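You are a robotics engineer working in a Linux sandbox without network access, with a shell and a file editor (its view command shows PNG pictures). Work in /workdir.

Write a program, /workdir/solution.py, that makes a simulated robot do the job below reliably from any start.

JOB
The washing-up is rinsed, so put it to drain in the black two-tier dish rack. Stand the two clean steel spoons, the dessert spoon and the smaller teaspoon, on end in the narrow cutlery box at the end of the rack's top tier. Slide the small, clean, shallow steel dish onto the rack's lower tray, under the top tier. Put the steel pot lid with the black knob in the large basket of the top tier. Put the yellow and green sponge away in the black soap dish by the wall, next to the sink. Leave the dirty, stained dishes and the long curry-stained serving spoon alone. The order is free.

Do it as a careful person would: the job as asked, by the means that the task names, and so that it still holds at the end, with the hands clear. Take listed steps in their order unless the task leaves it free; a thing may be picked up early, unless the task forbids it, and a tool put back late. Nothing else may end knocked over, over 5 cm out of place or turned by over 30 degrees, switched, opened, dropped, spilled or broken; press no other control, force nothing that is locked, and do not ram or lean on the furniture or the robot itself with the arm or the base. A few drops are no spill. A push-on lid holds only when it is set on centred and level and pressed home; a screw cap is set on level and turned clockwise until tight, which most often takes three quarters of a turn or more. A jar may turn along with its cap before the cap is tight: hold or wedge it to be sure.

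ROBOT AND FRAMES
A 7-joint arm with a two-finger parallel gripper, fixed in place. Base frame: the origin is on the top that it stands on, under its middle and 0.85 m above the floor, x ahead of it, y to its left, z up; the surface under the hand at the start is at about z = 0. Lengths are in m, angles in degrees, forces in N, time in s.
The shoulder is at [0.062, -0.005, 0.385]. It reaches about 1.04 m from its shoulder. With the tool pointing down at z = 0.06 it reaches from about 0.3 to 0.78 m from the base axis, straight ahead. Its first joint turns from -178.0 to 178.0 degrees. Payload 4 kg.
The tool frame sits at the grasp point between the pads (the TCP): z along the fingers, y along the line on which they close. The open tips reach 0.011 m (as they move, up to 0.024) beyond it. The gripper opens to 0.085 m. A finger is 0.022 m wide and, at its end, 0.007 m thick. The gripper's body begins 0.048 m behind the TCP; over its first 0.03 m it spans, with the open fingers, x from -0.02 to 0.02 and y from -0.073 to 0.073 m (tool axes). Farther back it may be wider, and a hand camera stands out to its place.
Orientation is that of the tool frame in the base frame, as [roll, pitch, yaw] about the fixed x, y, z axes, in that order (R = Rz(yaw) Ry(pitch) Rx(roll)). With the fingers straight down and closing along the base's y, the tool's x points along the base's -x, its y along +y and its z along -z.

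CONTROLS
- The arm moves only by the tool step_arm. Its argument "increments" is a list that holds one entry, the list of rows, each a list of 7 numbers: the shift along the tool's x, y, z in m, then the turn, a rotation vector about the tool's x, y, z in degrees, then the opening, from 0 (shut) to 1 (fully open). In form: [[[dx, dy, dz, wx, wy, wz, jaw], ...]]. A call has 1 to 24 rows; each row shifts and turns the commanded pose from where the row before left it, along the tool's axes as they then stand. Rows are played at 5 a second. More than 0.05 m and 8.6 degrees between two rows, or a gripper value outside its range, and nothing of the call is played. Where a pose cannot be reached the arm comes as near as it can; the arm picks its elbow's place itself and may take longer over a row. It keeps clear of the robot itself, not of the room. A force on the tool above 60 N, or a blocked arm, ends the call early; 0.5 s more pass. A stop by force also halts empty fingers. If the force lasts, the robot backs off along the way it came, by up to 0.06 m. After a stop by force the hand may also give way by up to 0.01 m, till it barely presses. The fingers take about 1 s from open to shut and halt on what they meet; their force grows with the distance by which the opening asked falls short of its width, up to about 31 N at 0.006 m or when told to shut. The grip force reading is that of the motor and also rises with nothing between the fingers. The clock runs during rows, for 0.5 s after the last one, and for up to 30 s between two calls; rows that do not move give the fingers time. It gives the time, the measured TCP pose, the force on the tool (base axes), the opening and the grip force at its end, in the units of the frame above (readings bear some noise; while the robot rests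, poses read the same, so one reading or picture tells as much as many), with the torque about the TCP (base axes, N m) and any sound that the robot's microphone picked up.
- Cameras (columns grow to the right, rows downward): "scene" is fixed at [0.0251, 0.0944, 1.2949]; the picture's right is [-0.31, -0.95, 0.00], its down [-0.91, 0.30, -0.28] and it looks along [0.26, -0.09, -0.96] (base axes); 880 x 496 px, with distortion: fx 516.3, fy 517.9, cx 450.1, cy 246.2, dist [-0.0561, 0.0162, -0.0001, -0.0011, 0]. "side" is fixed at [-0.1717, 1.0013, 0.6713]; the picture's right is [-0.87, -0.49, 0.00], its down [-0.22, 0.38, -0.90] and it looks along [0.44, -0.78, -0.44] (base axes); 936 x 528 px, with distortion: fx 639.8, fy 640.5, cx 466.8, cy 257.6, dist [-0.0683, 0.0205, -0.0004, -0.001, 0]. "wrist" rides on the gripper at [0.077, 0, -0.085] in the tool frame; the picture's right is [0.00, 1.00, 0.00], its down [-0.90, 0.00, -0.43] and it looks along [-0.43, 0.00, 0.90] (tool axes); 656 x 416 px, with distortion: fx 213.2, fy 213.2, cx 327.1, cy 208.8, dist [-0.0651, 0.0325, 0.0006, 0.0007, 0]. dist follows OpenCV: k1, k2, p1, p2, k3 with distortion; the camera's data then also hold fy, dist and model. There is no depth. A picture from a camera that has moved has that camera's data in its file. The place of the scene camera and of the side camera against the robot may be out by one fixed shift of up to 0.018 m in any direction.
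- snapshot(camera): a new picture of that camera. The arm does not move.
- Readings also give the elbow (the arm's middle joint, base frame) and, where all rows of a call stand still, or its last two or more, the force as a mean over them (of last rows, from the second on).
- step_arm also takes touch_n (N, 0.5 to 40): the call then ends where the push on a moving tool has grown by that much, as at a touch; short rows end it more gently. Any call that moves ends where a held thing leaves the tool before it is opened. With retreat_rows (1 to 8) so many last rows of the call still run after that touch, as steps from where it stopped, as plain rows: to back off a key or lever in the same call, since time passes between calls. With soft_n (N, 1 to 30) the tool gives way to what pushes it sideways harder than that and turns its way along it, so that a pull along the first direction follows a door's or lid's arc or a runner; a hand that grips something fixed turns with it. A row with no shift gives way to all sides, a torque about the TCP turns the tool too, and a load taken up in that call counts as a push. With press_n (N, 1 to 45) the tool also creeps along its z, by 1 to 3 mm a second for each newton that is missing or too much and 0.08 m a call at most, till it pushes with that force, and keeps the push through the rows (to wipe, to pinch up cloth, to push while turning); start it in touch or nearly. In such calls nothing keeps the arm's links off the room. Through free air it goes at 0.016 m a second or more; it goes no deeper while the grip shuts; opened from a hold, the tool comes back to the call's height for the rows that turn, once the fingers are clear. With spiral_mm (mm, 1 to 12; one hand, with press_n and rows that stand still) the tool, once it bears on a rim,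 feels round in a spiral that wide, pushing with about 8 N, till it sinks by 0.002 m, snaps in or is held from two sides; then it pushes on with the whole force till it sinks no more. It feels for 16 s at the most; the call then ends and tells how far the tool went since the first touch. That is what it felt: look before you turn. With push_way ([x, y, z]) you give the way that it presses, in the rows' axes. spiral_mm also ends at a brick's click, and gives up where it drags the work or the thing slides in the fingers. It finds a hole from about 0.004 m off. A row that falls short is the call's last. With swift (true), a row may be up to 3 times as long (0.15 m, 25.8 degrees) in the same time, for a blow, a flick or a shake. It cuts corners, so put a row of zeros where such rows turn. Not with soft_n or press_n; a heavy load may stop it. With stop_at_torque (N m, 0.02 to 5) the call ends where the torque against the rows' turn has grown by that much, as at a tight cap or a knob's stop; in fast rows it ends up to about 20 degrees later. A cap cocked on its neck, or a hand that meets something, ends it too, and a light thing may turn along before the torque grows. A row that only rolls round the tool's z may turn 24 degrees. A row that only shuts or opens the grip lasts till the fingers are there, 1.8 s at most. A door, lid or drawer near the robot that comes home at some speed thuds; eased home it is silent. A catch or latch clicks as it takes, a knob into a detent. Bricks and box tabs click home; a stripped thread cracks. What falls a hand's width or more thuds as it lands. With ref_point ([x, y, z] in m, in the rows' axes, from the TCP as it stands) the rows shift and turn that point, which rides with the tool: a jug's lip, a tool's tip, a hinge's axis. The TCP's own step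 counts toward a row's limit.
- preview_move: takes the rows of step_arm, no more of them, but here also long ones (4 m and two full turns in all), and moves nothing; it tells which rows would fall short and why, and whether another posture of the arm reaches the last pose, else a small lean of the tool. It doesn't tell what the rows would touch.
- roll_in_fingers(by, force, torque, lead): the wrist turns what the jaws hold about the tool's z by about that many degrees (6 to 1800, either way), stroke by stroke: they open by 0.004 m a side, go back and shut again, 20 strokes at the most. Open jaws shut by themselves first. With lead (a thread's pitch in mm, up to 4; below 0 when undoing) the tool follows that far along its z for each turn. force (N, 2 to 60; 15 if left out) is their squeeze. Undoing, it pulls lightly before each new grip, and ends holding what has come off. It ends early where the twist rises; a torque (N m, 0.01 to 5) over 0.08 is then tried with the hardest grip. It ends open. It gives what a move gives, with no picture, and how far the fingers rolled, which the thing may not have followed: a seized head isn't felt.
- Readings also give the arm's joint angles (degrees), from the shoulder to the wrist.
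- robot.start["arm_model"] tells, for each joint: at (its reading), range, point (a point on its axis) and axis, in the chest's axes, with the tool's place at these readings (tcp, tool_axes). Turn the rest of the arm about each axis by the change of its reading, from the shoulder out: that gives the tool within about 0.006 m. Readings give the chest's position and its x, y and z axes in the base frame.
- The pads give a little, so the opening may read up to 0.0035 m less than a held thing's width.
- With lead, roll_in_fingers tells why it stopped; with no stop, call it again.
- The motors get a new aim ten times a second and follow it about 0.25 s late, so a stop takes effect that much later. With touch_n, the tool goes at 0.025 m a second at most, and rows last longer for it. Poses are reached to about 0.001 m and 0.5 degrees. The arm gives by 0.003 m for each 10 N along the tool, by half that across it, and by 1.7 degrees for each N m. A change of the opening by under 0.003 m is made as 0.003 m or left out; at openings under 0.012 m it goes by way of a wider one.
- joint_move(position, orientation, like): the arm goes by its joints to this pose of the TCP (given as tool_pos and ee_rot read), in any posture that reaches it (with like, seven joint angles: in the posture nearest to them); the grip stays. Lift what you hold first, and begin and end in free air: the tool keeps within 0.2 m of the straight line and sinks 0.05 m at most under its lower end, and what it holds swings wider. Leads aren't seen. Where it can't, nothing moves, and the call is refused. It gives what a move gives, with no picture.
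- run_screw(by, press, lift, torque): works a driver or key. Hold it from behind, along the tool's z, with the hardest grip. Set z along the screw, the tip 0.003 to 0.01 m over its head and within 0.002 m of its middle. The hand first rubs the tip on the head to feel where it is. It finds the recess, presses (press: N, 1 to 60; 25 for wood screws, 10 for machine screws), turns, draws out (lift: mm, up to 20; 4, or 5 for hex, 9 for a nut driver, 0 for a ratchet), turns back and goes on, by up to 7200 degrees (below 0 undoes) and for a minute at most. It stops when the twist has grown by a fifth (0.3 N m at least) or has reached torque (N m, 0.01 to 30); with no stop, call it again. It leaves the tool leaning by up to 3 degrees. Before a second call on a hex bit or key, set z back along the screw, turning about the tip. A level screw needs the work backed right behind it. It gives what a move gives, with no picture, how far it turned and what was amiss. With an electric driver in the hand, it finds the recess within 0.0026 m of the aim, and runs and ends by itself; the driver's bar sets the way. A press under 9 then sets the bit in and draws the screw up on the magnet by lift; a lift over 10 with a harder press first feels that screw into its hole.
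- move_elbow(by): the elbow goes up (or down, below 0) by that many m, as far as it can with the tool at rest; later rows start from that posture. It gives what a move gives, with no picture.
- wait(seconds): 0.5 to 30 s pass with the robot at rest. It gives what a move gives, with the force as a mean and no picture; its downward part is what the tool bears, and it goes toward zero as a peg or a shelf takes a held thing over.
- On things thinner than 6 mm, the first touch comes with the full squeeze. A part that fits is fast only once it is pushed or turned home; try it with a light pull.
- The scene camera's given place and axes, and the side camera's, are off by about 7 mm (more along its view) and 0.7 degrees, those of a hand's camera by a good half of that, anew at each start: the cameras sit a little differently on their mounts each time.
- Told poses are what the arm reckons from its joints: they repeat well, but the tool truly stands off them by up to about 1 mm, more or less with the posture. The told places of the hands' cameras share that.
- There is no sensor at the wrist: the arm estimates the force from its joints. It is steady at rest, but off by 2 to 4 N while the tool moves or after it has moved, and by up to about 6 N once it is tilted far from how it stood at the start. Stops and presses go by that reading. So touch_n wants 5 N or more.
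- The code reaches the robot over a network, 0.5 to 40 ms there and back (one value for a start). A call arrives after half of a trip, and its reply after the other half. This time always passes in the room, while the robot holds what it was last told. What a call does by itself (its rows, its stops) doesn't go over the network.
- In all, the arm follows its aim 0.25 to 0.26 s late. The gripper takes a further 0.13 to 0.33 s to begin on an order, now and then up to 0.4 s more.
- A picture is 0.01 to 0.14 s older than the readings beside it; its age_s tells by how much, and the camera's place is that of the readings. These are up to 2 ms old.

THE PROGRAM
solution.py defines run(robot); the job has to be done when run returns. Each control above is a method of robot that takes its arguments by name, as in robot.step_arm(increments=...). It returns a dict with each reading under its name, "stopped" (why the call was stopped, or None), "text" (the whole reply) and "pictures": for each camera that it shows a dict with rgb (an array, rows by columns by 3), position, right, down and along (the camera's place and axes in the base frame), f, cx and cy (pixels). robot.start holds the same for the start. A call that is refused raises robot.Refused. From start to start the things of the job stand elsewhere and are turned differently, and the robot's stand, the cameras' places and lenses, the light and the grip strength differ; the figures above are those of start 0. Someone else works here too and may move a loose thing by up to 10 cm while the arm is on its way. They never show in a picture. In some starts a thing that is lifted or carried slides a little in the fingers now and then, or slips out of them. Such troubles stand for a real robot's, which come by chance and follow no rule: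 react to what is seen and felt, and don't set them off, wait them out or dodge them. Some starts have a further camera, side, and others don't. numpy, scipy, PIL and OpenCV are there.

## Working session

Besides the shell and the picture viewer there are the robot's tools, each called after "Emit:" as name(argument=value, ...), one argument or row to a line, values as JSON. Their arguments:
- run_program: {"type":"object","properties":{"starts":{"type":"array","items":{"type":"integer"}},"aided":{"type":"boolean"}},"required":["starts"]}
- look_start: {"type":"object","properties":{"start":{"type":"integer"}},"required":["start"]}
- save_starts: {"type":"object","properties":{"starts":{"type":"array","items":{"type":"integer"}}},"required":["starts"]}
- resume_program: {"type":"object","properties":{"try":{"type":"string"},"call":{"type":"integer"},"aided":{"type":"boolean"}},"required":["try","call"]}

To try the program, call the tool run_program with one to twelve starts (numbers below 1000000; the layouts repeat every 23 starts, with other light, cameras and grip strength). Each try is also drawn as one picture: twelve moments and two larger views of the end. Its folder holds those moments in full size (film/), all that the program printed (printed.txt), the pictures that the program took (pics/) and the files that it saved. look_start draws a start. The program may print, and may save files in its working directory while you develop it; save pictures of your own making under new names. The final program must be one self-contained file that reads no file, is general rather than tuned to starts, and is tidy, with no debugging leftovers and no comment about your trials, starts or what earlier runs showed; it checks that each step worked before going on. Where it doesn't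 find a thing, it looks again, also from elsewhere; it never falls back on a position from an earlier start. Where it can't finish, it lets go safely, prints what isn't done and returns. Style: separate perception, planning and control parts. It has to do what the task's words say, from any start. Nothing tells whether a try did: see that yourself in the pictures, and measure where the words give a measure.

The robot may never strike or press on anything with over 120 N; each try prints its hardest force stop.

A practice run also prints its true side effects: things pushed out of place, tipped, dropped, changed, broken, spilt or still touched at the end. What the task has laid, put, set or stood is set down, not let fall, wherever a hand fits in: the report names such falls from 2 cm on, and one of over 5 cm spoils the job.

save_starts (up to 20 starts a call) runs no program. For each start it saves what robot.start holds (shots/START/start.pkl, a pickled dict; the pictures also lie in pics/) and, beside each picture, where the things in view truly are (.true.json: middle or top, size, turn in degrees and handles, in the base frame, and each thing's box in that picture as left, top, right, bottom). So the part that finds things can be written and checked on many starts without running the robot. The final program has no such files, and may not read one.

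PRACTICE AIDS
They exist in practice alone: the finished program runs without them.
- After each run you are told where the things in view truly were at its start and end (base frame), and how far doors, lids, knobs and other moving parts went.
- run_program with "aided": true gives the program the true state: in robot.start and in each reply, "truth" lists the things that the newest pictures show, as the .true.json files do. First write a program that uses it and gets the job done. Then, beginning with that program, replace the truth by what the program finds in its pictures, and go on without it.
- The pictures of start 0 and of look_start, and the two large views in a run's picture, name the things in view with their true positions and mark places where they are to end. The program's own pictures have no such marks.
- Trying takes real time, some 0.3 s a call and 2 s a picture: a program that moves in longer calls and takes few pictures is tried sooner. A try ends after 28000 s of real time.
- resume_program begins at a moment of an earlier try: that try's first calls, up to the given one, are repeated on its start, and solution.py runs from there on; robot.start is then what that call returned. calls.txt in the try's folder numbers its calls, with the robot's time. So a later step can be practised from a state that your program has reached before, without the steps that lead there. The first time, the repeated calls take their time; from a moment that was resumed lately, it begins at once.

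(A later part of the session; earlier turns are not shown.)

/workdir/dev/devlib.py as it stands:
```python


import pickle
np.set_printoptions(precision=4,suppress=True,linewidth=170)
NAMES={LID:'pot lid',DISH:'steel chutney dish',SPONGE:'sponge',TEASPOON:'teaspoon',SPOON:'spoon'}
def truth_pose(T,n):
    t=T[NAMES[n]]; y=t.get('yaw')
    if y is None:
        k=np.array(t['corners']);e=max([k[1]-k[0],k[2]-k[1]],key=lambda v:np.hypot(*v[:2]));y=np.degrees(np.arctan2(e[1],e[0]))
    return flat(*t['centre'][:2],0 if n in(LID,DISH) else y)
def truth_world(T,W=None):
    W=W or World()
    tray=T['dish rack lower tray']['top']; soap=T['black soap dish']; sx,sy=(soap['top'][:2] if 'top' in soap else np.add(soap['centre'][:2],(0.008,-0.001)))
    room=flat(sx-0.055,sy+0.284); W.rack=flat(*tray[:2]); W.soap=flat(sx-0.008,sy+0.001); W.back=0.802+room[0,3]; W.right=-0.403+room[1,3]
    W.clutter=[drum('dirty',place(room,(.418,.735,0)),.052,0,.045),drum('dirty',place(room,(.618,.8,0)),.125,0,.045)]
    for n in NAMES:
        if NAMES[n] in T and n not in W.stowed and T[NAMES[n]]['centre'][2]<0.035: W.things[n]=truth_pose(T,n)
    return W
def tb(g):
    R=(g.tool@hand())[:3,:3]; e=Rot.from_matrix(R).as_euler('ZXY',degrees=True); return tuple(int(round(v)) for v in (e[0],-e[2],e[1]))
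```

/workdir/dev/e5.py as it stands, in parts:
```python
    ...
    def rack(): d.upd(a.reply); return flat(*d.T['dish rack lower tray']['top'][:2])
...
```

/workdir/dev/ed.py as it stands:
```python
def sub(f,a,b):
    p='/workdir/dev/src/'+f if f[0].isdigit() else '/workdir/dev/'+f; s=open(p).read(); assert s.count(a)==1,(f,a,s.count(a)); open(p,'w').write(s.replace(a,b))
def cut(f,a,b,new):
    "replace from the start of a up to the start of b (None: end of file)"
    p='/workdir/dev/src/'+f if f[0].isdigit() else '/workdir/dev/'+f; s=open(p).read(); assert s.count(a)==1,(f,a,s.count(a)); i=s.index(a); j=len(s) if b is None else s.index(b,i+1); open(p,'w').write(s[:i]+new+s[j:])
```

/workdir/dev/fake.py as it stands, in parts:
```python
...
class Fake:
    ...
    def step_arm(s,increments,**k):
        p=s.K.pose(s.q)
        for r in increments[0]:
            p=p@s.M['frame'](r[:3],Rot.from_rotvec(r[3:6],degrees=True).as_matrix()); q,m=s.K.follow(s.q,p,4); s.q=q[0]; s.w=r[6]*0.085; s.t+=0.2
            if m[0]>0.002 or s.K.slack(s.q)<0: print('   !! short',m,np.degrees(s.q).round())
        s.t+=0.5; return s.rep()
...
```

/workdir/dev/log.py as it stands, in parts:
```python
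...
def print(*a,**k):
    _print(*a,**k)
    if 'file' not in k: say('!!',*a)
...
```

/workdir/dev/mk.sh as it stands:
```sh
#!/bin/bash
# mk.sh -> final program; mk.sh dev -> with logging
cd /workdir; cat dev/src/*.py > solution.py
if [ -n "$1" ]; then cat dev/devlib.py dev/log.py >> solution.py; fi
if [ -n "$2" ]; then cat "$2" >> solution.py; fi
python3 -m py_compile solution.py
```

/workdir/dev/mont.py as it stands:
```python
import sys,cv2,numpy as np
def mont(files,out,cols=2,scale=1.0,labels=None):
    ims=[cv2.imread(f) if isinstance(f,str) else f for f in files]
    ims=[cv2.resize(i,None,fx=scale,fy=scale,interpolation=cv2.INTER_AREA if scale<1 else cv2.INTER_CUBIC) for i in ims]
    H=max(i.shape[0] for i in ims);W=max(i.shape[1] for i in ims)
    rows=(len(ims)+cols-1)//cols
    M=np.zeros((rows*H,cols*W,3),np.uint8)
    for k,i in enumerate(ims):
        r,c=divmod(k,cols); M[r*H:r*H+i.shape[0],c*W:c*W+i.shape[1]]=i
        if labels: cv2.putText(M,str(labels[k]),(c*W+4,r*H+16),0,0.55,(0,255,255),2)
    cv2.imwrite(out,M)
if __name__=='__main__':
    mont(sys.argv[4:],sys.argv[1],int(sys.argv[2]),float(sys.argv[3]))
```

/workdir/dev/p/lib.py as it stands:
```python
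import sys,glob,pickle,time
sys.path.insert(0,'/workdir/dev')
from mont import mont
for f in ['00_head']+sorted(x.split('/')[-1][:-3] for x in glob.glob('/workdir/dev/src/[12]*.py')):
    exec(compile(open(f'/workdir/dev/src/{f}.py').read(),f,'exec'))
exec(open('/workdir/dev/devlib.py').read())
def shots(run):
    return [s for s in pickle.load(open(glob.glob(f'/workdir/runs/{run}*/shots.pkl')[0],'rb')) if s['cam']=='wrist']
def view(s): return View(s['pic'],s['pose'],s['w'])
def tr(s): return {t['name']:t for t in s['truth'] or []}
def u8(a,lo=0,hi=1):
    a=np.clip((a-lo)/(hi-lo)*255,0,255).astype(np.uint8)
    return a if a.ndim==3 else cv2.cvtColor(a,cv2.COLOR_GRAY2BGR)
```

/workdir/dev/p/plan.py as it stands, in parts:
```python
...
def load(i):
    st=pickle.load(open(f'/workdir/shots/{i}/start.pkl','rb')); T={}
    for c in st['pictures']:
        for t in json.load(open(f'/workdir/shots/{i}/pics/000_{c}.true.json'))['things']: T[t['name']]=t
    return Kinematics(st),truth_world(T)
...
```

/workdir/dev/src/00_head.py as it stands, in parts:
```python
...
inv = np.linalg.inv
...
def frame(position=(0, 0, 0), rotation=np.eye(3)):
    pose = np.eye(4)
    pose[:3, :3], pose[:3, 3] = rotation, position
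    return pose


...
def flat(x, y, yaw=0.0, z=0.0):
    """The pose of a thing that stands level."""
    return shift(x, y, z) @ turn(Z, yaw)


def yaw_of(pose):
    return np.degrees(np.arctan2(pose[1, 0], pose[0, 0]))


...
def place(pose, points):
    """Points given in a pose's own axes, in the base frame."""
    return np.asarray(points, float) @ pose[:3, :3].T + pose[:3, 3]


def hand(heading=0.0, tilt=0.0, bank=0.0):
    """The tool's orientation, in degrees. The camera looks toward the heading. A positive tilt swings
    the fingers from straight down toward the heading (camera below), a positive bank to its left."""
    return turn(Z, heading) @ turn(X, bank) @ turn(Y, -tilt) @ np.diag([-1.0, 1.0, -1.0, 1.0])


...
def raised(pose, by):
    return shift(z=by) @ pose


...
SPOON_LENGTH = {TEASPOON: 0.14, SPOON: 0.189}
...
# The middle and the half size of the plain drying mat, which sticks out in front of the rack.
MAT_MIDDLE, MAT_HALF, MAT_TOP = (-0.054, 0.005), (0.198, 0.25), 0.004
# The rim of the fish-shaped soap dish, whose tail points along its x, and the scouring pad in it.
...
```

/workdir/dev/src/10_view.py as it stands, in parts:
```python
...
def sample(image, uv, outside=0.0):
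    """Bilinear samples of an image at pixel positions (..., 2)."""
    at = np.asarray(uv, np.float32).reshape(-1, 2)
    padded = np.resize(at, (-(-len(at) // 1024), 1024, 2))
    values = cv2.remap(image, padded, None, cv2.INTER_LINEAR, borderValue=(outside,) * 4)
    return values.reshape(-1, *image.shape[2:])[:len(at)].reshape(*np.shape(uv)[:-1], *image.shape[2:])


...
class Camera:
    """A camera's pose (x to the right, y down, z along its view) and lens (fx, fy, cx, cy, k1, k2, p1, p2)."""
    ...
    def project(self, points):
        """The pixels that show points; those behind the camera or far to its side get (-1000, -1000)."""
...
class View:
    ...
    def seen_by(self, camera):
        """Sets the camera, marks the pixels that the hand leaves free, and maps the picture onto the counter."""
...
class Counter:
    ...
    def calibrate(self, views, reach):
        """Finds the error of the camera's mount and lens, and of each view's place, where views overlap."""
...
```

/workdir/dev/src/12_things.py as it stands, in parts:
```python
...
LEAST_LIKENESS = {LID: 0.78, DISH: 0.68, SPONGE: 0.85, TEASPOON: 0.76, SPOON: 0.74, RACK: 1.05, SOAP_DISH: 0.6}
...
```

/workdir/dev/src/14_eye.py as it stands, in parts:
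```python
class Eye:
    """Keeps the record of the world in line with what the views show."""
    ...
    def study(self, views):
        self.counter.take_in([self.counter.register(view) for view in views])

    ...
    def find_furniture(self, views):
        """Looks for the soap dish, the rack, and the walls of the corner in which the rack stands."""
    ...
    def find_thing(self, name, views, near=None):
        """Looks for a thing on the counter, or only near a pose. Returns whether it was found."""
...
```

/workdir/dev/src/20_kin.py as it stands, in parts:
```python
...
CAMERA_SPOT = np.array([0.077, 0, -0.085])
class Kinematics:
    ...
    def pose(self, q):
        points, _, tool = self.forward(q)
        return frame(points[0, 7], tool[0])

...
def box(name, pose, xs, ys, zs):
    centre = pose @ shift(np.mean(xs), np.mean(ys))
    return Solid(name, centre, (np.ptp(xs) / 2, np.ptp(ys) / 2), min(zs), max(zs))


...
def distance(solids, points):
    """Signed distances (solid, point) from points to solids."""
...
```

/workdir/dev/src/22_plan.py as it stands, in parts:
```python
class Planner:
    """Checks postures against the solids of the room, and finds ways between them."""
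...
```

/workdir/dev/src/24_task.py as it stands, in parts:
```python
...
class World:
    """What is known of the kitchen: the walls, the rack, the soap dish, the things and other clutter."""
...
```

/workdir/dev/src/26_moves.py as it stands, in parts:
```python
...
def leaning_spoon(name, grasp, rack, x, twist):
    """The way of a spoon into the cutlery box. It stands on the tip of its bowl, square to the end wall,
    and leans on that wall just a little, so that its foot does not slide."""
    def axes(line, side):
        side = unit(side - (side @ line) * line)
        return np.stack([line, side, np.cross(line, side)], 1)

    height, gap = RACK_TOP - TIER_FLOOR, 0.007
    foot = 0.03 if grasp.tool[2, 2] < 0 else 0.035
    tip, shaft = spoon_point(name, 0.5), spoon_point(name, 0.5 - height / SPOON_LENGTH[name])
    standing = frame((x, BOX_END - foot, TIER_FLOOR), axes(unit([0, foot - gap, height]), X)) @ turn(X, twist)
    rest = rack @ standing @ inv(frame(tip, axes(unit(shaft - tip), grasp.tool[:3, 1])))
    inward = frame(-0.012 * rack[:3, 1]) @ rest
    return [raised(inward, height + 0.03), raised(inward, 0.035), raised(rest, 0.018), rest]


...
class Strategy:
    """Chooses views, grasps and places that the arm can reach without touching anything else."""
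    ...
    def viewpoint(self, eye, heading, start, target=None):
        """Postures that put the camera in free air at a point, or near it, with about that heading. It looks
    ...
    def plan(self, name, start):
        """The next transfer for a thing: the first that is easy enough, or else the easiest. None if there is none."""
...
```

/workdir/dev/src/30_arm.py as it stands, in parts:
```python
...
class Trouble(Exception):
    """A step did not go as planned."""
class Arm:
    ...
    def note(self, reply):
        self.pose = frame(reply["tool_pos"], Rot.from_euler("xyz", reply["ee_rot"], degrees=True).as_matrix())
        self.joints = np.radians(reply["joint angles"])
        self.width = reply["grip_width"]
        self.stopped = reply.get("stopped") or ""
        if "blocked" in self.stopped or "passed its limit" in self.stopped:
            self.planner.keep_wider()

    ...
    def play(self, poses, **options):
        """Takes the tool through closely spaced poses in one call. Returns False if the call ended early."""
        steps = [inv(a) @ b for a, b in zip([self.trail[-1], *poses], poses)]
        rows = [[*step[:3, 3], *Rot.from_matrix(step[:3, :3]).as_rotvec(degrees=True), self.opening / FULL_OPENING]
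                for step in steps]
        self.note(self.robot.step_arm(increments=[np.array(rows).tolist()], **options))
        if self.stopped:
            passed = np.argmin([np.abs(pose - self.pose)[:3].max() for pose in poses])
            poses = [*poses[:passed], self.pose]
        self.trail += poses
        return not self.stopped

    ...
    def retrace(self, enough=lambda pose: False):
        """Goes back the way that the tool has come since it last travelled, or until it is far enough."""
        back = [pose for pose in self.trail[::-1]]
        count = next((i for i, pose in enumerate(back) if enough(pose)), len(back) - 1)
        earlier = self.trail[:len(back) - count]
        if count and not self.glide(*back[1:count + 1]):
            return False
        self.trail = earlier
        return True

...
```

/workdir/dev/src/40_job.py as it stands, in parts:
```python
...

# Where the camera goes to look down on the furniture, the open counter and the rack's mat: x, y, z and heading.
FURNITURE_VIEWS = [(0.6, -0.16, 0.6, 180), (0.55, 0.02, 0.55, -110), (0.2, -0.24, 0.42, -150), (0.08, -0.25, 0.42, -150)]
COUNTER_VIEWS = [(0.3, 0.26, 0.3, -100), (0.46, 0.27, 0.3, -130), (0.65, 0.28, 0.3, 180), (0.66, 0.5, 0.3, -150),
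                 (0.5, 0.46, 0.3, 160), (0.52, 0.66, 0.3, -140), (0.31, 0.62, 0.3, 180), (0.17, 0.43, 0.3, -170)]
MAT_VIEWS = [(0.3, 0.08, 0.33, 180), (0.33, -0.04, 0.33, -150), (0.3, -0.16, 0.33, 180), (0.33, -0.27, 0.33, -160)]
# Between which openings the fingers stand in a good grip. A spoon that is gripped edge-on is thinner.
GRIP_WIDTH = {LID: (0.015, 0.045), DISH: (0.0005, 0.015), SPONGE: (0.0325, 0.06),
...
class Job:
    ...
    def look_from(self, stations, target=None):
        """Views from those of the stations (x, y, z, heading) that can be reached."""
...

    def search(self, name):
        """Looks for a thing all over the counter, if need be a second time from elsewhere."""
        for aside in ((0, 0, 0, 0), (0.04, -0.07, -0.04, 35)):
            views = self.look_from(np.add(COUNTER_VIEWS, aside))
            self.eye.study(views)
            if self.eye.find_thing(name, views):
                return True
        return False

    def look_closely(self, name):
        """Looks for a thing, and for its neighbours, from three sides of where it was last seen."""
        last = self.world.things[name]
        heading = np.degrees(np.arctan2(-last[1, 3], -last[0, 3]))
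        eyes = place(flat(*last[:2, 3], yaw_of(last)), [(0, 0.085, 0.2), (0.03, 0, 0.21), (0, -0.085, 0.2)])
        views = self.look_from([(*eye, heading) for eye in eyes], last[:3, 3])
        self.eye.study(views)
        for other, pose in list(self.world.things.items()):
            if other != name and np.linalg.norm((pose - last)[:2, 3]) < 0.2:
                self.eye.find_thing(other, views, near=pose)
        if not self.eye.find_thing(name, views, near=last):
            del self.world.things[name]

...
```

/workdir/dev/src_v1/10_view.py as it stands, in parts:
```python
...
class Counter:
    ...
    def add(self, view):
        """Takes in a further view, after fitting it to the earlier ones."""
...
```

```bash
cd /workdir; cat dev/p/st1.py; echo ----; cat dev/p/plan.py; echo ----; cat dev/p/mat1.py; echo ----; cat dev/t_mat.py; echo ---; cat dev/ed.py; ls dev dev/p
```

```text
exec(open('/workdir/dev/p/plan.py').read().split("if __name__")[0])
for i in (11,17,18,12):
    K,W=load(i); P=Planner(K,W); S=Strategy(P,W); W.things={}
    print(i,W.rack[:2,3])
    for st in [(0.3,0.06,0.33,180),(0.3,-0.1,0.33,180),(0.3,-0.25,0.33,180),(0.33,0.06,0.36,-150),(0.33,-0.1,0.36,-150),(0.33,-0.25,0.36,-150),(0.33,0,0.3,-90),(0.33,-.15,0.3,-90),(0.33,-.1,0.3,90)]:
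        p=S.viewpoint(np.array(st[:3]),st[3],q)
        if p is None: print('  ',st,None); continue
        T=K.pose(p[0]); print('  ',st,place(T,CAMERA_SPOT).round(2),round(yaw_of(T@hand())),T[:3,2].round(2),len(p))
----
exec(open('/workdir/dev/p/lib.py').read())
import json
def load(i):
    st=pickle.load(open(f'/workdir/shots/{i}/start.pkl','rb')); T={}
    for c in st['pictures']:
        for t in json.load(open(f'/workdir/shots/{i}/pics/000_{c}.true.json'))['things']: T[t['name']]=t
    return Kinematics(st),truth_world(T)
q=np.radians([40,40,0,80,0,60,0])
def desc(n,W,t):
    c=np.array(t.carry); r=inv(W.rack)@t.berth.way[-1]
    return f"z{c[0,2,3]*100:.0f},{c[1,2,3]*100:.0f}:{len(t.postures)}p"+('' if t.final else 'STAGE')+(f"@{r[0,3]:.3f}" if n in SPOON_LENGTH and t.final else f"@{r[0,3]:.3f},{r[1,3]:.2f},{yaw_of(t.berth.way[-1]@t.grasp.tool@hand()):.0f}" if n==DISH and t.final else '')
if __name__=='__main__':
  for i in map(int,sys.argv[1:]):
    K,W=load(i); P=Planner(K,W); S=Strategy(P,W); o=[]
    for n in NAMES:
        t0=time.time(); t=S.plan(n,q)
        if t is None: o.append(f'NONE({time.time()-t0:.0f}s)'); del W.things[n]; continue
        x=desc(n,W,t)
        if not t.final: W.things[n]=t.berth.way[-1]; t=S.plan(n,q); x+='>'+desc(n,W,t)
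        o.append(x+f'({time.time()-t0:.0f}s)')
        del W.things[n]; W.stowed[n]=t.berth.way[-1]
    print(i,*o,flush=True)
----
exec(open('/workdir/dev/p/lib.py').read())
LIK={}; _sg=sightings
def sightings(n,*a):
    r=_sg(n,*a); LIK[n]=sorted([round(float(x[1]),2) for x in r])[::-1][:3]; return r
for n in SPOON_LENGTH: LEAST_LIKENESS[n]=.55
for run in sys.argv[1:]:
    SS=shots(run); W=World(); E=Eye(W); V=[view(s) for s in SS[:12]]; E.calibrate(V); E.find_furniture(V); T={}; maps=[]; lab=[]
    for tag,g in itertools.groupby(enumerate(SS),key=lambda x:x[1]['tag']):
        g=list(g)
        for _,s in g: T.update(tr(s))
        if tag[:5] not in ('strip','close'): continue
        n=tag[6:]; V=[view(s) for _,s in g]; E.study(V); t=T[NAMES[n]]; W.things={}
        true=flat(*t['centre'][:2],t['yaw']); r=E.find_thing(n,V,near=true if tag[0]=='c' else None); p=W.things.get(n)
        print(run[4:],tag[:9],g[0][0],len(g),'seen %.1f'%part_seen(n,V,true),'tilt',t['tilt'],LIK[n],*((np.round((inv(true)@p)[:2,3]*1000,1),round(wrapped(yaw_of(p)-t['yaw']),1),round(p[2,2],1)) if r else ('NO',)),flush=True)
        if tag[0]=='c':
            m=presence_map(n,V,.008); c=(cell_of(true[:3,3])/2).astype(int); maps.append(cv2.resize(u8(m[c[1]-45:c[1]+45,max(c[0]-45,0):max(c[0]-45,0)+90]),None,fx=2.4,fy=2.4)); lab.append(str(g[0][0]))
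    pickle.dump(maps,open(f'/tmp/{run}.pk','wb'))
----

def true_pose(n):
    t=TR[NAMES[n]]; p=flat(*t['centre'][:2],t['yaw'])
    return p@SPOON_FLIP[n] if t['tilt']>90 else p
_stages=stages
def run(robot):
    J=Job(robot); W=J.world; rng=np.random.default_rng(int(robot.start['pictures']['wrist']['rgb'].sum()))
    try:
        J.survey()
        for k in range(6):
            n=(TEASPOON,SPOON)[k%2]
            for attempt in range(4):
                W.things[n]=true_pose(n); pose=W.things[n]; lying=inv(footing(n,pose))@pose
                def strip(name,pose):
                    r=[W.rack@flat(rng.uniform(-.28,-.19),rng.uniform(-.1,.29),rng.uniform(0,360),.003)@lying for _ in range(40)]
                    return [Berth([raised(x,.06),x],("counter",),.035*Z,.1*i) for i,x in enumerate(r)]
                globals()['stages']=strip
                t=next(J.strategy.transfers(n,pose,J.arm.joints,False),None)
                if t is None: say('no transfer',n,tru(n)); break
                say('to strip',n,t.grasp.kind,(inv(W.rack)@t.berth.way[-1])[:2,3],len(t.postures))
                try: J.strategy.misses.clear(); J.confirm=lambda *a:None; J.move(n,t); break
                except Trouble as e: say('!!',e); J.arm.view()
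            TAG[0]='strip '+n; J.look_from(MAT_VIEWS)
            last=true_pose(n); TAG[0]='close '+n; say('lies',n,tru(n),len(SHOTS))
            heading = np.degrees(np.arctan2(-last[1, 3], -last[0, 3]))
            eyes = place(flat(*last[:2, 3], yaw_of(last)), [(0, 0.085, 0.2), (0.03, 0, 0.21), (0, -0.085, 0.2)])
            try: J.look_from([(*eye, heading) for eye in eyes], last[:3, 3])
            except Trouble as e: say('!!',e)
    finally:
        say('end'); pickle.dump(SHOTS,open('shots.pkl','wb'))
---
def sub(f,a,b):
    p='/workdir/dev/src/'+f if f[0].isdigit() else '/workdir/dev/'+f; s=open(p).read(); assert s.count(a)==1,(f,a,s.count(a)); open(p,'w').write(s.replace(a,b))
def cut(f,a,b,new):
    "replace from the start of a up to the start of b (None: end of file)"
    p='/workdir/dev/src/'+f if f[0].isdigit() else '/workdir/dev/'+f; s=open(p).read(); assert s.count(a)==1,(f,a,s.count(a)); i=s.index(a); j=len(s) if b is None else s.index(b,i+1); open(p,'w').write(s[:i]+new+s[j:])
dev:
a1.py
a2.py
base.py
base2.py
brief.py
cal.py
cam.py
devcls.py
devlib.py
e1.py
e10.py
e11.py
e2.py
e3.py
e4.py
e5.py
e6.py
e7.py
e8.py
e9.py
ed.py
fake.py
fakeall.sh
he0.npy
kin.py
log.py
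m1.png
m2.png
mk.sh
mont.py
p
rep.py
src
src_v1
summ.py
summ.txt
summ2.py
t.py
t2.py
t3.py
t4.py
t5.py
t6.py
t7.py
t_drag.py
t_mat.py

dev/p:
a.py
b.py
c.py
d.py
dg.py
dg2.py
dg3.py
dg4.py
dg5.py
dg6.py
dg7.py
dg8.py
dg9.py
e.py
f.py
g.py
h.py
i.py
j.py
k.py
l.py
lib.py
m.py
mat1.py
mc.py
n.py
plan.py
show.py
sp1.py
sp2.py
st1.py
w.py
why.py
```

```bash
cd /workdir; export OMP_NUM_THREADS=1 OPENBLAS_NUM_THREADS=1; cat dev/p/lib.py; cat > dev/p/st2.py <<'E'
exec(open('/workdir/dev/p/plan.py').read().split("if __name__")[0])
s0=shots('033_start60')[0]; v0=view(s0); v0.seen_by(v0.told); rel=inv(v0.tool)@v0.told.pose
gx,gy=np.meshgrid(np.arange(-0.36,-0.15,0.02),np.arange(-0.24,0.37,0.03),indexing='ij'); G=np.stack([gx,gy,0*gx],-1)
def cover(W,T):
    c=Camera(T@rel,v0.told.lens); P=place(W.rack,G); uv=c.project(P); f=sample(v0.free,uv)>.5
    t=np.linspace(.05,1,20)[:,None,None,None]; ray=P+t*(c.pose[:3,3]-P)
    occ=(distance([box('r',W.rack,(-.146,.146),(-.246,.246),(0,.273))]+Planner.OWN_PARTS,ray.reshape(-1,3)).min(0).reshape(ray.shape[:-1])<0).any(0)
    return f&~occ&(np.linalg.norm(P-c.pose[:3,3],axis=-1)<.45)
STS=eval(sys.argv[1])
for i in (11,17,18,12):
    K,W=load(i); P=Planner(K,W); S=Strategy(P,W); W.things={}
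    print(i,W.rack[:2,3]); tot=0
    for st in STS:
        p=S.viewpoint(place(W.rack,st[:3]),st[3],q)
        if p is None: print('  ',st,None); continue
        T=K.pose(p[0]); cv=cover(W,T); tot=tot+cv; print('  ',st,place(inv(W.rack)@T,CAMERA_SPOT).round(2),round(yaw_of(T@hand())),T[:3,2].round(2),len(p),cv.sum())
    print('\n'.join('     '+''.join(map(str,r)) for r in tot[::-2]))
E
python3 dev/p/st2.py "[(-.18,.25,.34,180),(-.18,.1,.36,-150),(-.18,-.04,.36,180),(-.18,-.15,.36,-150)]"
```

```text
import sys,glob,pickle,time
sys.path.insert(0,'/workdir/dev')
from mont import mont
for f in ['00_head']+sorted(x.split('/')[-1][:-3] for x in glob.glob('/workdir/dev/src/[12]*.py')):
    exec(compile(open(f'/workdir/dev/src/{f}.py').read(),f,'exec'))
exec(open('/workdir/dev/devlib.py').read())
def shots(run):
    return [s for s in pickle.load(open(glob.glob(f'/workdir/runs/{run}*/shots.pkl')[0],'rb')) if s['cam']=='wrist']
def view(s): return View(s['pic'],s['pose'],s['w'])
def tr(s): return {t['name']:t for t in s['truth'] or []}
def u8(a,lo=0,hi=1):
    a=np.clip((a-lo)/(hi-lo)*255,0,255).astype(np.uint8)
    return a if a.ndim==3 else cv2.cvtColor(a,cv2.COLOR_GRAY2BGR)
11 [ 0.531 -0.188]
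   (-0.18, 0.25, 0.34, 180) [-0.18  0.25  0.34] 180 [-0.09 -0.   -1.  ] 13 147
   (-0.18, 0.1, 0.36, -150) [-0.18  0.1   0.36] -150 [ 0.18  0.1  -0.98] 19 178
   (-0.18, -0.04, 0.36, 180) [-0.18 -0.04  0.36] 180 [ 0.21 -0.   -0.98] 19 163
   (-0.18, -0.15, 0.36, -150) [-0.18 -0.15  0.36] 150 [ 0.18 -0.1  -0.98] 19 125
     222333344444433322222
     222333344444433322222
     222223344433333322222
     222223334443333322221
     222233334443333222221
     211223333433222222211
17 [ 0.648 -0.138]
   (-0.18, 0.25, 0.34, 180) [-0.18  0.25  0.34] 180 [ 0.21 -0.   -0.98] 19 141
   (-0.18, 0.1, 0.36, -150) [-0.18  0.1   0.36] -150 [ 0.18  0.1  -0.98] 18 178
   (-0.18, -0.04, 0.36, 180) [-0.18 -0.04  0.36] 180 [ 0.21 -0.   -0.98] 17 163
   (-0.18, -0.15, 0.36, -150) [-0.18 -0.15  0.36] 150 [ 0.18 -0.1  -0.98] 17 125
     222333344444433322222
     222333344444433322222
     222223344433333322222
     222223334443333322221
     222233334442333222221
     211223333422122222211
18 [ 0.546 -0.138]
   (-0.18, 0.25, 0.34, 180) [-0.18  0.25  0.34] 180 [ 0.21 -0.   -0.98] 11 141
   (-0.18, 0.1, 0.36, -150) [-0.18  0.1   0.36] -150 [ 0.18  0.1  -0.98] 19 178
   (-0.18, -0.04, 0.36, 180) [-0.18 -0.04  0.36] 180 [ 0.21 -0.   -0.98] 19 163
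   (-0.18, -0.15, 0.36, -150) [-0.18 -0.15  0.36] 150 [ 0.18 -0.1  -0.98] 18 125
     222333344444433322222
     222333344444433322222
     222223344433333322222
     222223334443333322221
     222233334442333222221
     211223333422122222211
12 [ 0.579 -0.188]
   (-0.18, 0.25, 0.34, 180) [-0.18  0.25  0.34] 180 [ 0.21 -0.   -0.98] 19 141
   (-0.18, 0.1, 0.36, -150) [-0.18  0.1   0.36] -150 [ 0.18  0.1  -0.98] 19 178
   (-0.18, -0.04, 0.36, 180) [-0.18 -0.04  0.36] 180 [ 0.21 -0.   -0.98] 19 163
   (-0.18, -0.15, 0.36, -150) [-0.18 -0.15  0.36] 150 [ 0.18 -0.1  -0.98] 19 125
     222333344444433322222
     222333344444433322222
     222223344433333322222
     222223334443333322221
     222233334442333222221
     211223333422122222211
```

```bash
cd /workdir; export OMP_NUM_THREADS=1 OPENBLAS_NUM_THREADS=1; grep -H "DRAG\|dragged" runs/*/log.txt | cut -c1-190 | head; echo; grep -H "left the tool" runs/02[5-9]*/log.txt runs/03[0-2]*/log.txt | sed 's/.*runs.//; s/.log.txt//; s/stop: stopped in row//; s/: the held thing.*;//' | awk '{print}' | python3 -c "
import sys,re
for l in sys.stdin:
    m=re.findall(r'\[([-\d.]+), ([-\d.]+), ([-\d.]+)\]',l)
    if m and float(m[0][2])>.12: print(l.split(':')[0],re.search(r'\] +(\d+( of \d+)?)',l)[1],m[0])
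"
```

```text
runs/028_start11/log.txt:[773] PLAN dessert spoon DRAG (0.33, 60, -27) head 60 -> 60 berth [0.514 0.195] 12 p [  42.   61.   32.   80.  -12.   66. -133.] cpu 37
runs/028_start11/log.txt:[798]   dragged dessert spoon want [0.514  0.1951] true [0.517, 0.175, 0.009] yaw 162.0 tilt 17
runs/028_start11/log.txt:[1593] PLAN teaspoon DRAG (0.33, 90, -27) head 90 -> 90 berth [0.368 0.163] 15 p [  53.   45.   20.  130.   18.   25. -144.] cpu 116
runs/028_start11/log.txt:[1613]   dragged teaspoon want [0.3684 0.1626] true [0.438, 0.032, 0.246] yaw -97.0 tilt 110
runs/029_start12/log.txt:[86] PLAN sponge DRAG (0, 210, -27) head -150 -> -150 berth [0.582 0.525] 19 p [ 46.  73.  -0.  37.  10.  45. -21.] cpu 19
runs/029_start12/log.txt:[103]   dragged sponge want [0.582  0.5251] true [0.582, 0.523, 0.016] yaw None tilt None
runs/029_start18/log.txt:[86] PLAN sponge DRAG (0, 180, -27) head 180 -> 180 berth [0.538 0.526] 19 p [ 54.  77.  -0.  26.  25.  62. -63.] cpu 20
runs/029_start18/log.txt:[105]   dragged sponge want [0.5376 0.5257] true [0.538, 0.526, 0.016] yaw None tilt None
runs/032_start59/log.txt:[416] PLAN dessert spoon DRAG (0, 120, -42) head 120 -> 120 berth [0.542 0.173] 19 p [  29.   62.    0.   82.   57.   53. -132.] cpu 148
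runs/032_start59/log.txt:[440]   dragged dessert spoon want [0.5418 0.1732] true [0.542, 0.169, 0.009] yaw -179.0 tilt 4

026_start3 3 ('0.4169', '0.3439', '0.1418')
026_start3 6 ('0.4544', '0.3082', '0.1742')
026_start5 12 ('0.3478', '0.3059', '0.2576')
026_start5 5 ('0.4982', '0.1119', '0.3052')
027_start11 12 ('0.4757', '0.1491', '0.432')
027_start9 10 ('0.4704', '0.2712', '0.261')
030_start16 5 ('0.6408', '0.2378', '0.1261')
031_start21 7 ('0.3989', '0.5175', '0.1797')
031_start48 5 ('0.6813', '0.2969', '0.1278')
031_start48 7 ('0.4498', '0.228', '0.1956')
031_start48 5 ('0.4535', '0.2836', '0.1528')
031_start48 4 ('0.5142', '0.2757', '0.1449')
032_start21 19 ('0.4588', '0.1301', '0.4386')
032_start51 10 ('0.4276', '0.2305', '0.2063')
032_start54 5 ('0.4941', '0.3591', '0.132')
032_start54 13 ('0.4536', '0.1538', '0.3579')
032_start57 16 ('0.4244', '0.1091', '0.4476')
032_start59 14 ('0.4996', '0.1161', '0.4178')
```

```bash
cd /workdir; export OMP_NUM_THREADS=1 OPENBLAS_NUM_THREADS=1; cp -r dev/src dev/src_v2; cd dev; python3 - <<'E'
from ed import *
sub('26_moves.py','''    return [raised(inward, height + 0.03), raised(inward, 0.035), raised(rest, 0.018), rest]''',
'''    above = raised(inward, height + 0.03)
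    return [frame(0.09 * rack[:3, 1]) @ above, above, raised(inward, 0.035), raised(rest, 0.018), rest]''')
sub('26_moves.py','''    """The way of a spoon into the cutlery box. It stands on the tip of its bowl, square to the end wall,
    and leans on that wall just a little, so that its foot does not slide."""''','''    """The way of a spoon from beside the rack into the cutlery box. It stands on the tip of its bowl, square to
    the end wall, and leans on that wall just a little, so that its foot does not slide."""''')
E
cd ..; (timeout 560 python3 dev/p/plan.py 0 1 2 3 4 5 6 7 8 9 10 > /tmp/s1.txt &  timeout 560 python3 dev/p/plan.py 11 12 13 14 15 16 17 18 19 20 21 22 > /tmp/s2.txt; wait); cat /tmp/s1.txt /tmp/s2.txt | awk '{print $1,$5,$6}'
```

```text
0 z7,7:15pSTAGE>z14,21:9p@-0.096(5s) z14,28:7p@-0.034(2s)
1 z7,7:19pSTAGE>z15,23:9p@-0.096(23s) z7,7:7pSTAGE>z20,29:9p@-0.036(26s)
2 z7,7:18pSTAGE>z14,22:9p@-0.096(5s) z13,27:7p@-0.034(2s)
3 z7,7:19pSTAGE>z13,20:9p@-0.096(5s) z8,7:19pSTAGE>z18,29:9p@-0.034(6s)
4 z19,32:13p@-0.096(2s) z7,7:17pSTAGE>z16,28:9p@-0.034(6s)
5 z13,22:7p@-0.095(5s) z7,8:19pSTAGE>z18,29:9p@-0.034(6s)
6 z13,27:15p@-0.096(2s) z7,7:19pSTAGE>z20,29:9p@-0.036(6s)
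7 z7,7:16pSTAGE>z17,27:7p@-0.096(5s) z8,8:19pSTAGE>z18,27:9p@-0.034(6s)
8 z17,29:13p@-0.096(2s) z19,27:12p@-0.036(2s)
9 z16,25:8p@-0.096(2s) z15,26:7p@-0.036(2s)
10 z7,7:19pSTAGE>z14,21:12p@-0.096(5s) z7,7:15pSTAGE>z18,29:9p@-0.034(27s)
11 z7,8:19pSTAGE>z16,23:9p@-0.096(23s) z7,7:7pSTAGE>z19,28:9p@-0.036(27s)
12 z7,7:17pSTAGE>z16,23:9p@-0.096(5s) z7,7:6pSTAGE>z19,28:9p@-0.036(26s)
13 z7,7:16pSTAGE>z16,25:8p@-0.096(5s) z17,26:12p@-0.036(2s)
14 z7,9:16pSTAGE>z17,26:8p@-0.096(5s) z7,7:15pSTAGE>z19,30:9p@-0.036(27s)
15 z7,7:15pSTAGE>z18,29:9p@-0.096(6s) z7,7:14pSTAGE>z20,31:9p@-0.036(7s)
16 z7,7:19pSTAGE>z16,25:9p@-0.096(21s) z7,7:16pSTAGE>z17,29:9p@-0.036(24s)
17 z7,7:16pSTAGE>z15,25:8p@-0.095(5s) z13,23:6p@-0.034(2s)
18 z7,7:15pSTAGE>z15,23:9p@-0.096(5s) z7,7:16pSTAGE>z16,27:9p@-0.034(6s)
19 z7,7:18pSTAGE>z14,22:9p@-0.096(21s) z12,23:8p@-0.034(2s)
20 z8,9:9pSTAGE>z15,23:7p@-0.096(5s) z15,22:8p@-0.034(2s)
21 z7,7:19pSTAGE>z15,21:9p@-0.095(19s) z17,28:9p@-0.034(2s)
22 z7,7:19pSTAGE>z15,22:9p@-0.096(5s) z7,7:17pSTAGE>z16,28:9p@-0.034(24s)
```

```bash
cd /workdir; export OMP_NUM_THREADS=1 OPENBLAS_NUM_THREADS=1; cat > dev/p/mat2.py <<'E'
exec(open('/workdir/dev/p/lib.py').read())
ALL={}; _sg=sightings
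def sightings(n,*a):
    r=_sg(n,*a); ALL[n]=r; return r
for n in SPOON_LENGTH: LEAST_LIKENESS[n]=.7
for run in sys.argv[1:]:
    SS=shots(run); W=World(); E=Eye(W); V=[view(s) for s in SS[:12]]; E.calibrate(V); E.find_furniture(V); T={}
    for tag,g in itertools.groupby(enumerate(SS),key=lambda x:x[1]['tag']):
        g=list(g)
        for _,s in g: T.update(tr(s))
        if tag[:5] not in ('strip','close'): continue
        n=tag[6:]; V=[view(s) for _,s in g]; E.study(V); t=T[NAMES[n]]; W.things={}; ALL.clear()
        true=flat(*t['centre'][:2],t['yaw']); r=E.find_thing(n,V,near=true if tag[0]=='c' else None)
        for m,f in ALL.items():
            for p,s in f:
                d=[np.round((inv(flat(*T[NAMES[k]]['centre'][:2],T[NAMES[k]]['yaw']))@p)[:2,3]*1000).astype(int).tolist() for k in SPOON_LENGTH]
                d=min(d,key=lambda v:np.hypot(*v))
                if abs(d[0])>60 or abs(d[1])>15: print(run[4:],tag[:9],g[0][0],m[:4],round(s,2),'rackframe',(inv(W.rack)@p)[:2,3].round(2),round(yaw_of(p)),'from nearest',d,flush=True)
E
(python3 dev/p/mat2.py 033_start60 033_start57 > /tmp/s1.txt & python3 dev/p/mat2.py 033_start63 > /tmp/s2.txt; wait); cat /tmp/s1.txt /tmp/s2.txt
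```

```text
start63 close tea 30 dess 0.73 rackframe [-0.25 -0.02] -96 from nearest [-70, -1]
start63 close tea 44 teas 0.8 rackframe [-0.2  -0.07] -69 from nearest [-67, 0]
start63 close tea 44 dess 0.77 rackframe [-0.2  -0.07] -65 from nearest [-64, -2]
```

```bash
cd /workdir/dev; python3 - <<'E'
from ed import *
sub('00_head.py','MAT_MIDDLE, MAT_HALF, MAT_TOP = (-0.054, 0.005), (0.198, 0.25), 0.004','MAT_MIDDLE, MAT_HALF = (-0.054, 0.005), (0.198, 0.25)')
sub('40_job.py',"# Where the camera goes to look down on the furniture, the open counter and the rack's mat: x, y, z and heading.","# Where the camera goes to look down on the furniture and the open counter: x, y, z and heading.")
cut('40_job.py','MAT_VIEWS = [','# Between which',"""# The same for the mat in front of the rack, counted from the rack's middle.
MAT_VIEWS = [(-0.18, 0.25, 0.34, 180), (-0.18, 0.1, 0.36, -150), (-0.18, -0.04, 0.36, 180), (-0.18, -0.15, 0.36, -150)]
""")
cut('40_job.py','    def search(self','    def look_closely','''    def search(self, name):
        """Looks for a thing all over the counter and the mat, if need be a second time from elsewhere."""
        stations = list(COUNTER_VIEWS)
        if self.world.rack is not None:
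            stations += list(np.add(MAT_VIEWS, (*self.world.rack[:2, 3], 0, 0)))
        for aside in ((0, 0, 0, 0), (0.04, -0.07, -0.04, 35)):
            views = self.look_from(np.add(stations, aside))
            self.eye.study(views)
            if self.eye.find_thing(name, views):
                return True
        return False

''')
E
grep -n "Refused" -r ../runs/0[23]*/log.txt ../runs/0[23]*/printed.txt | cut -c1-200 | head
```

```text
(no output)
```

```bash
cd /workdir/dev; python3 - <<'E'
from ed import *
sub('30_arm.py','''        self.note(self.robot.step_arm(increments=[np.array(rows).tolist()], **options))
''','''        try:
            self.note(self.robot.step_arm(increments=[np.array(rows).tolist()], **options))
        except self.robot.Refused as refusal:
            raise Trouble(f"a move was refused ({refusal})") from refusal
''')
sub('30_arm.py','back = [pose for pose in self.trail[::-1]]','back = self.trail[::-1]')
E
./mk.sh dev
```

```text
(no output)
```

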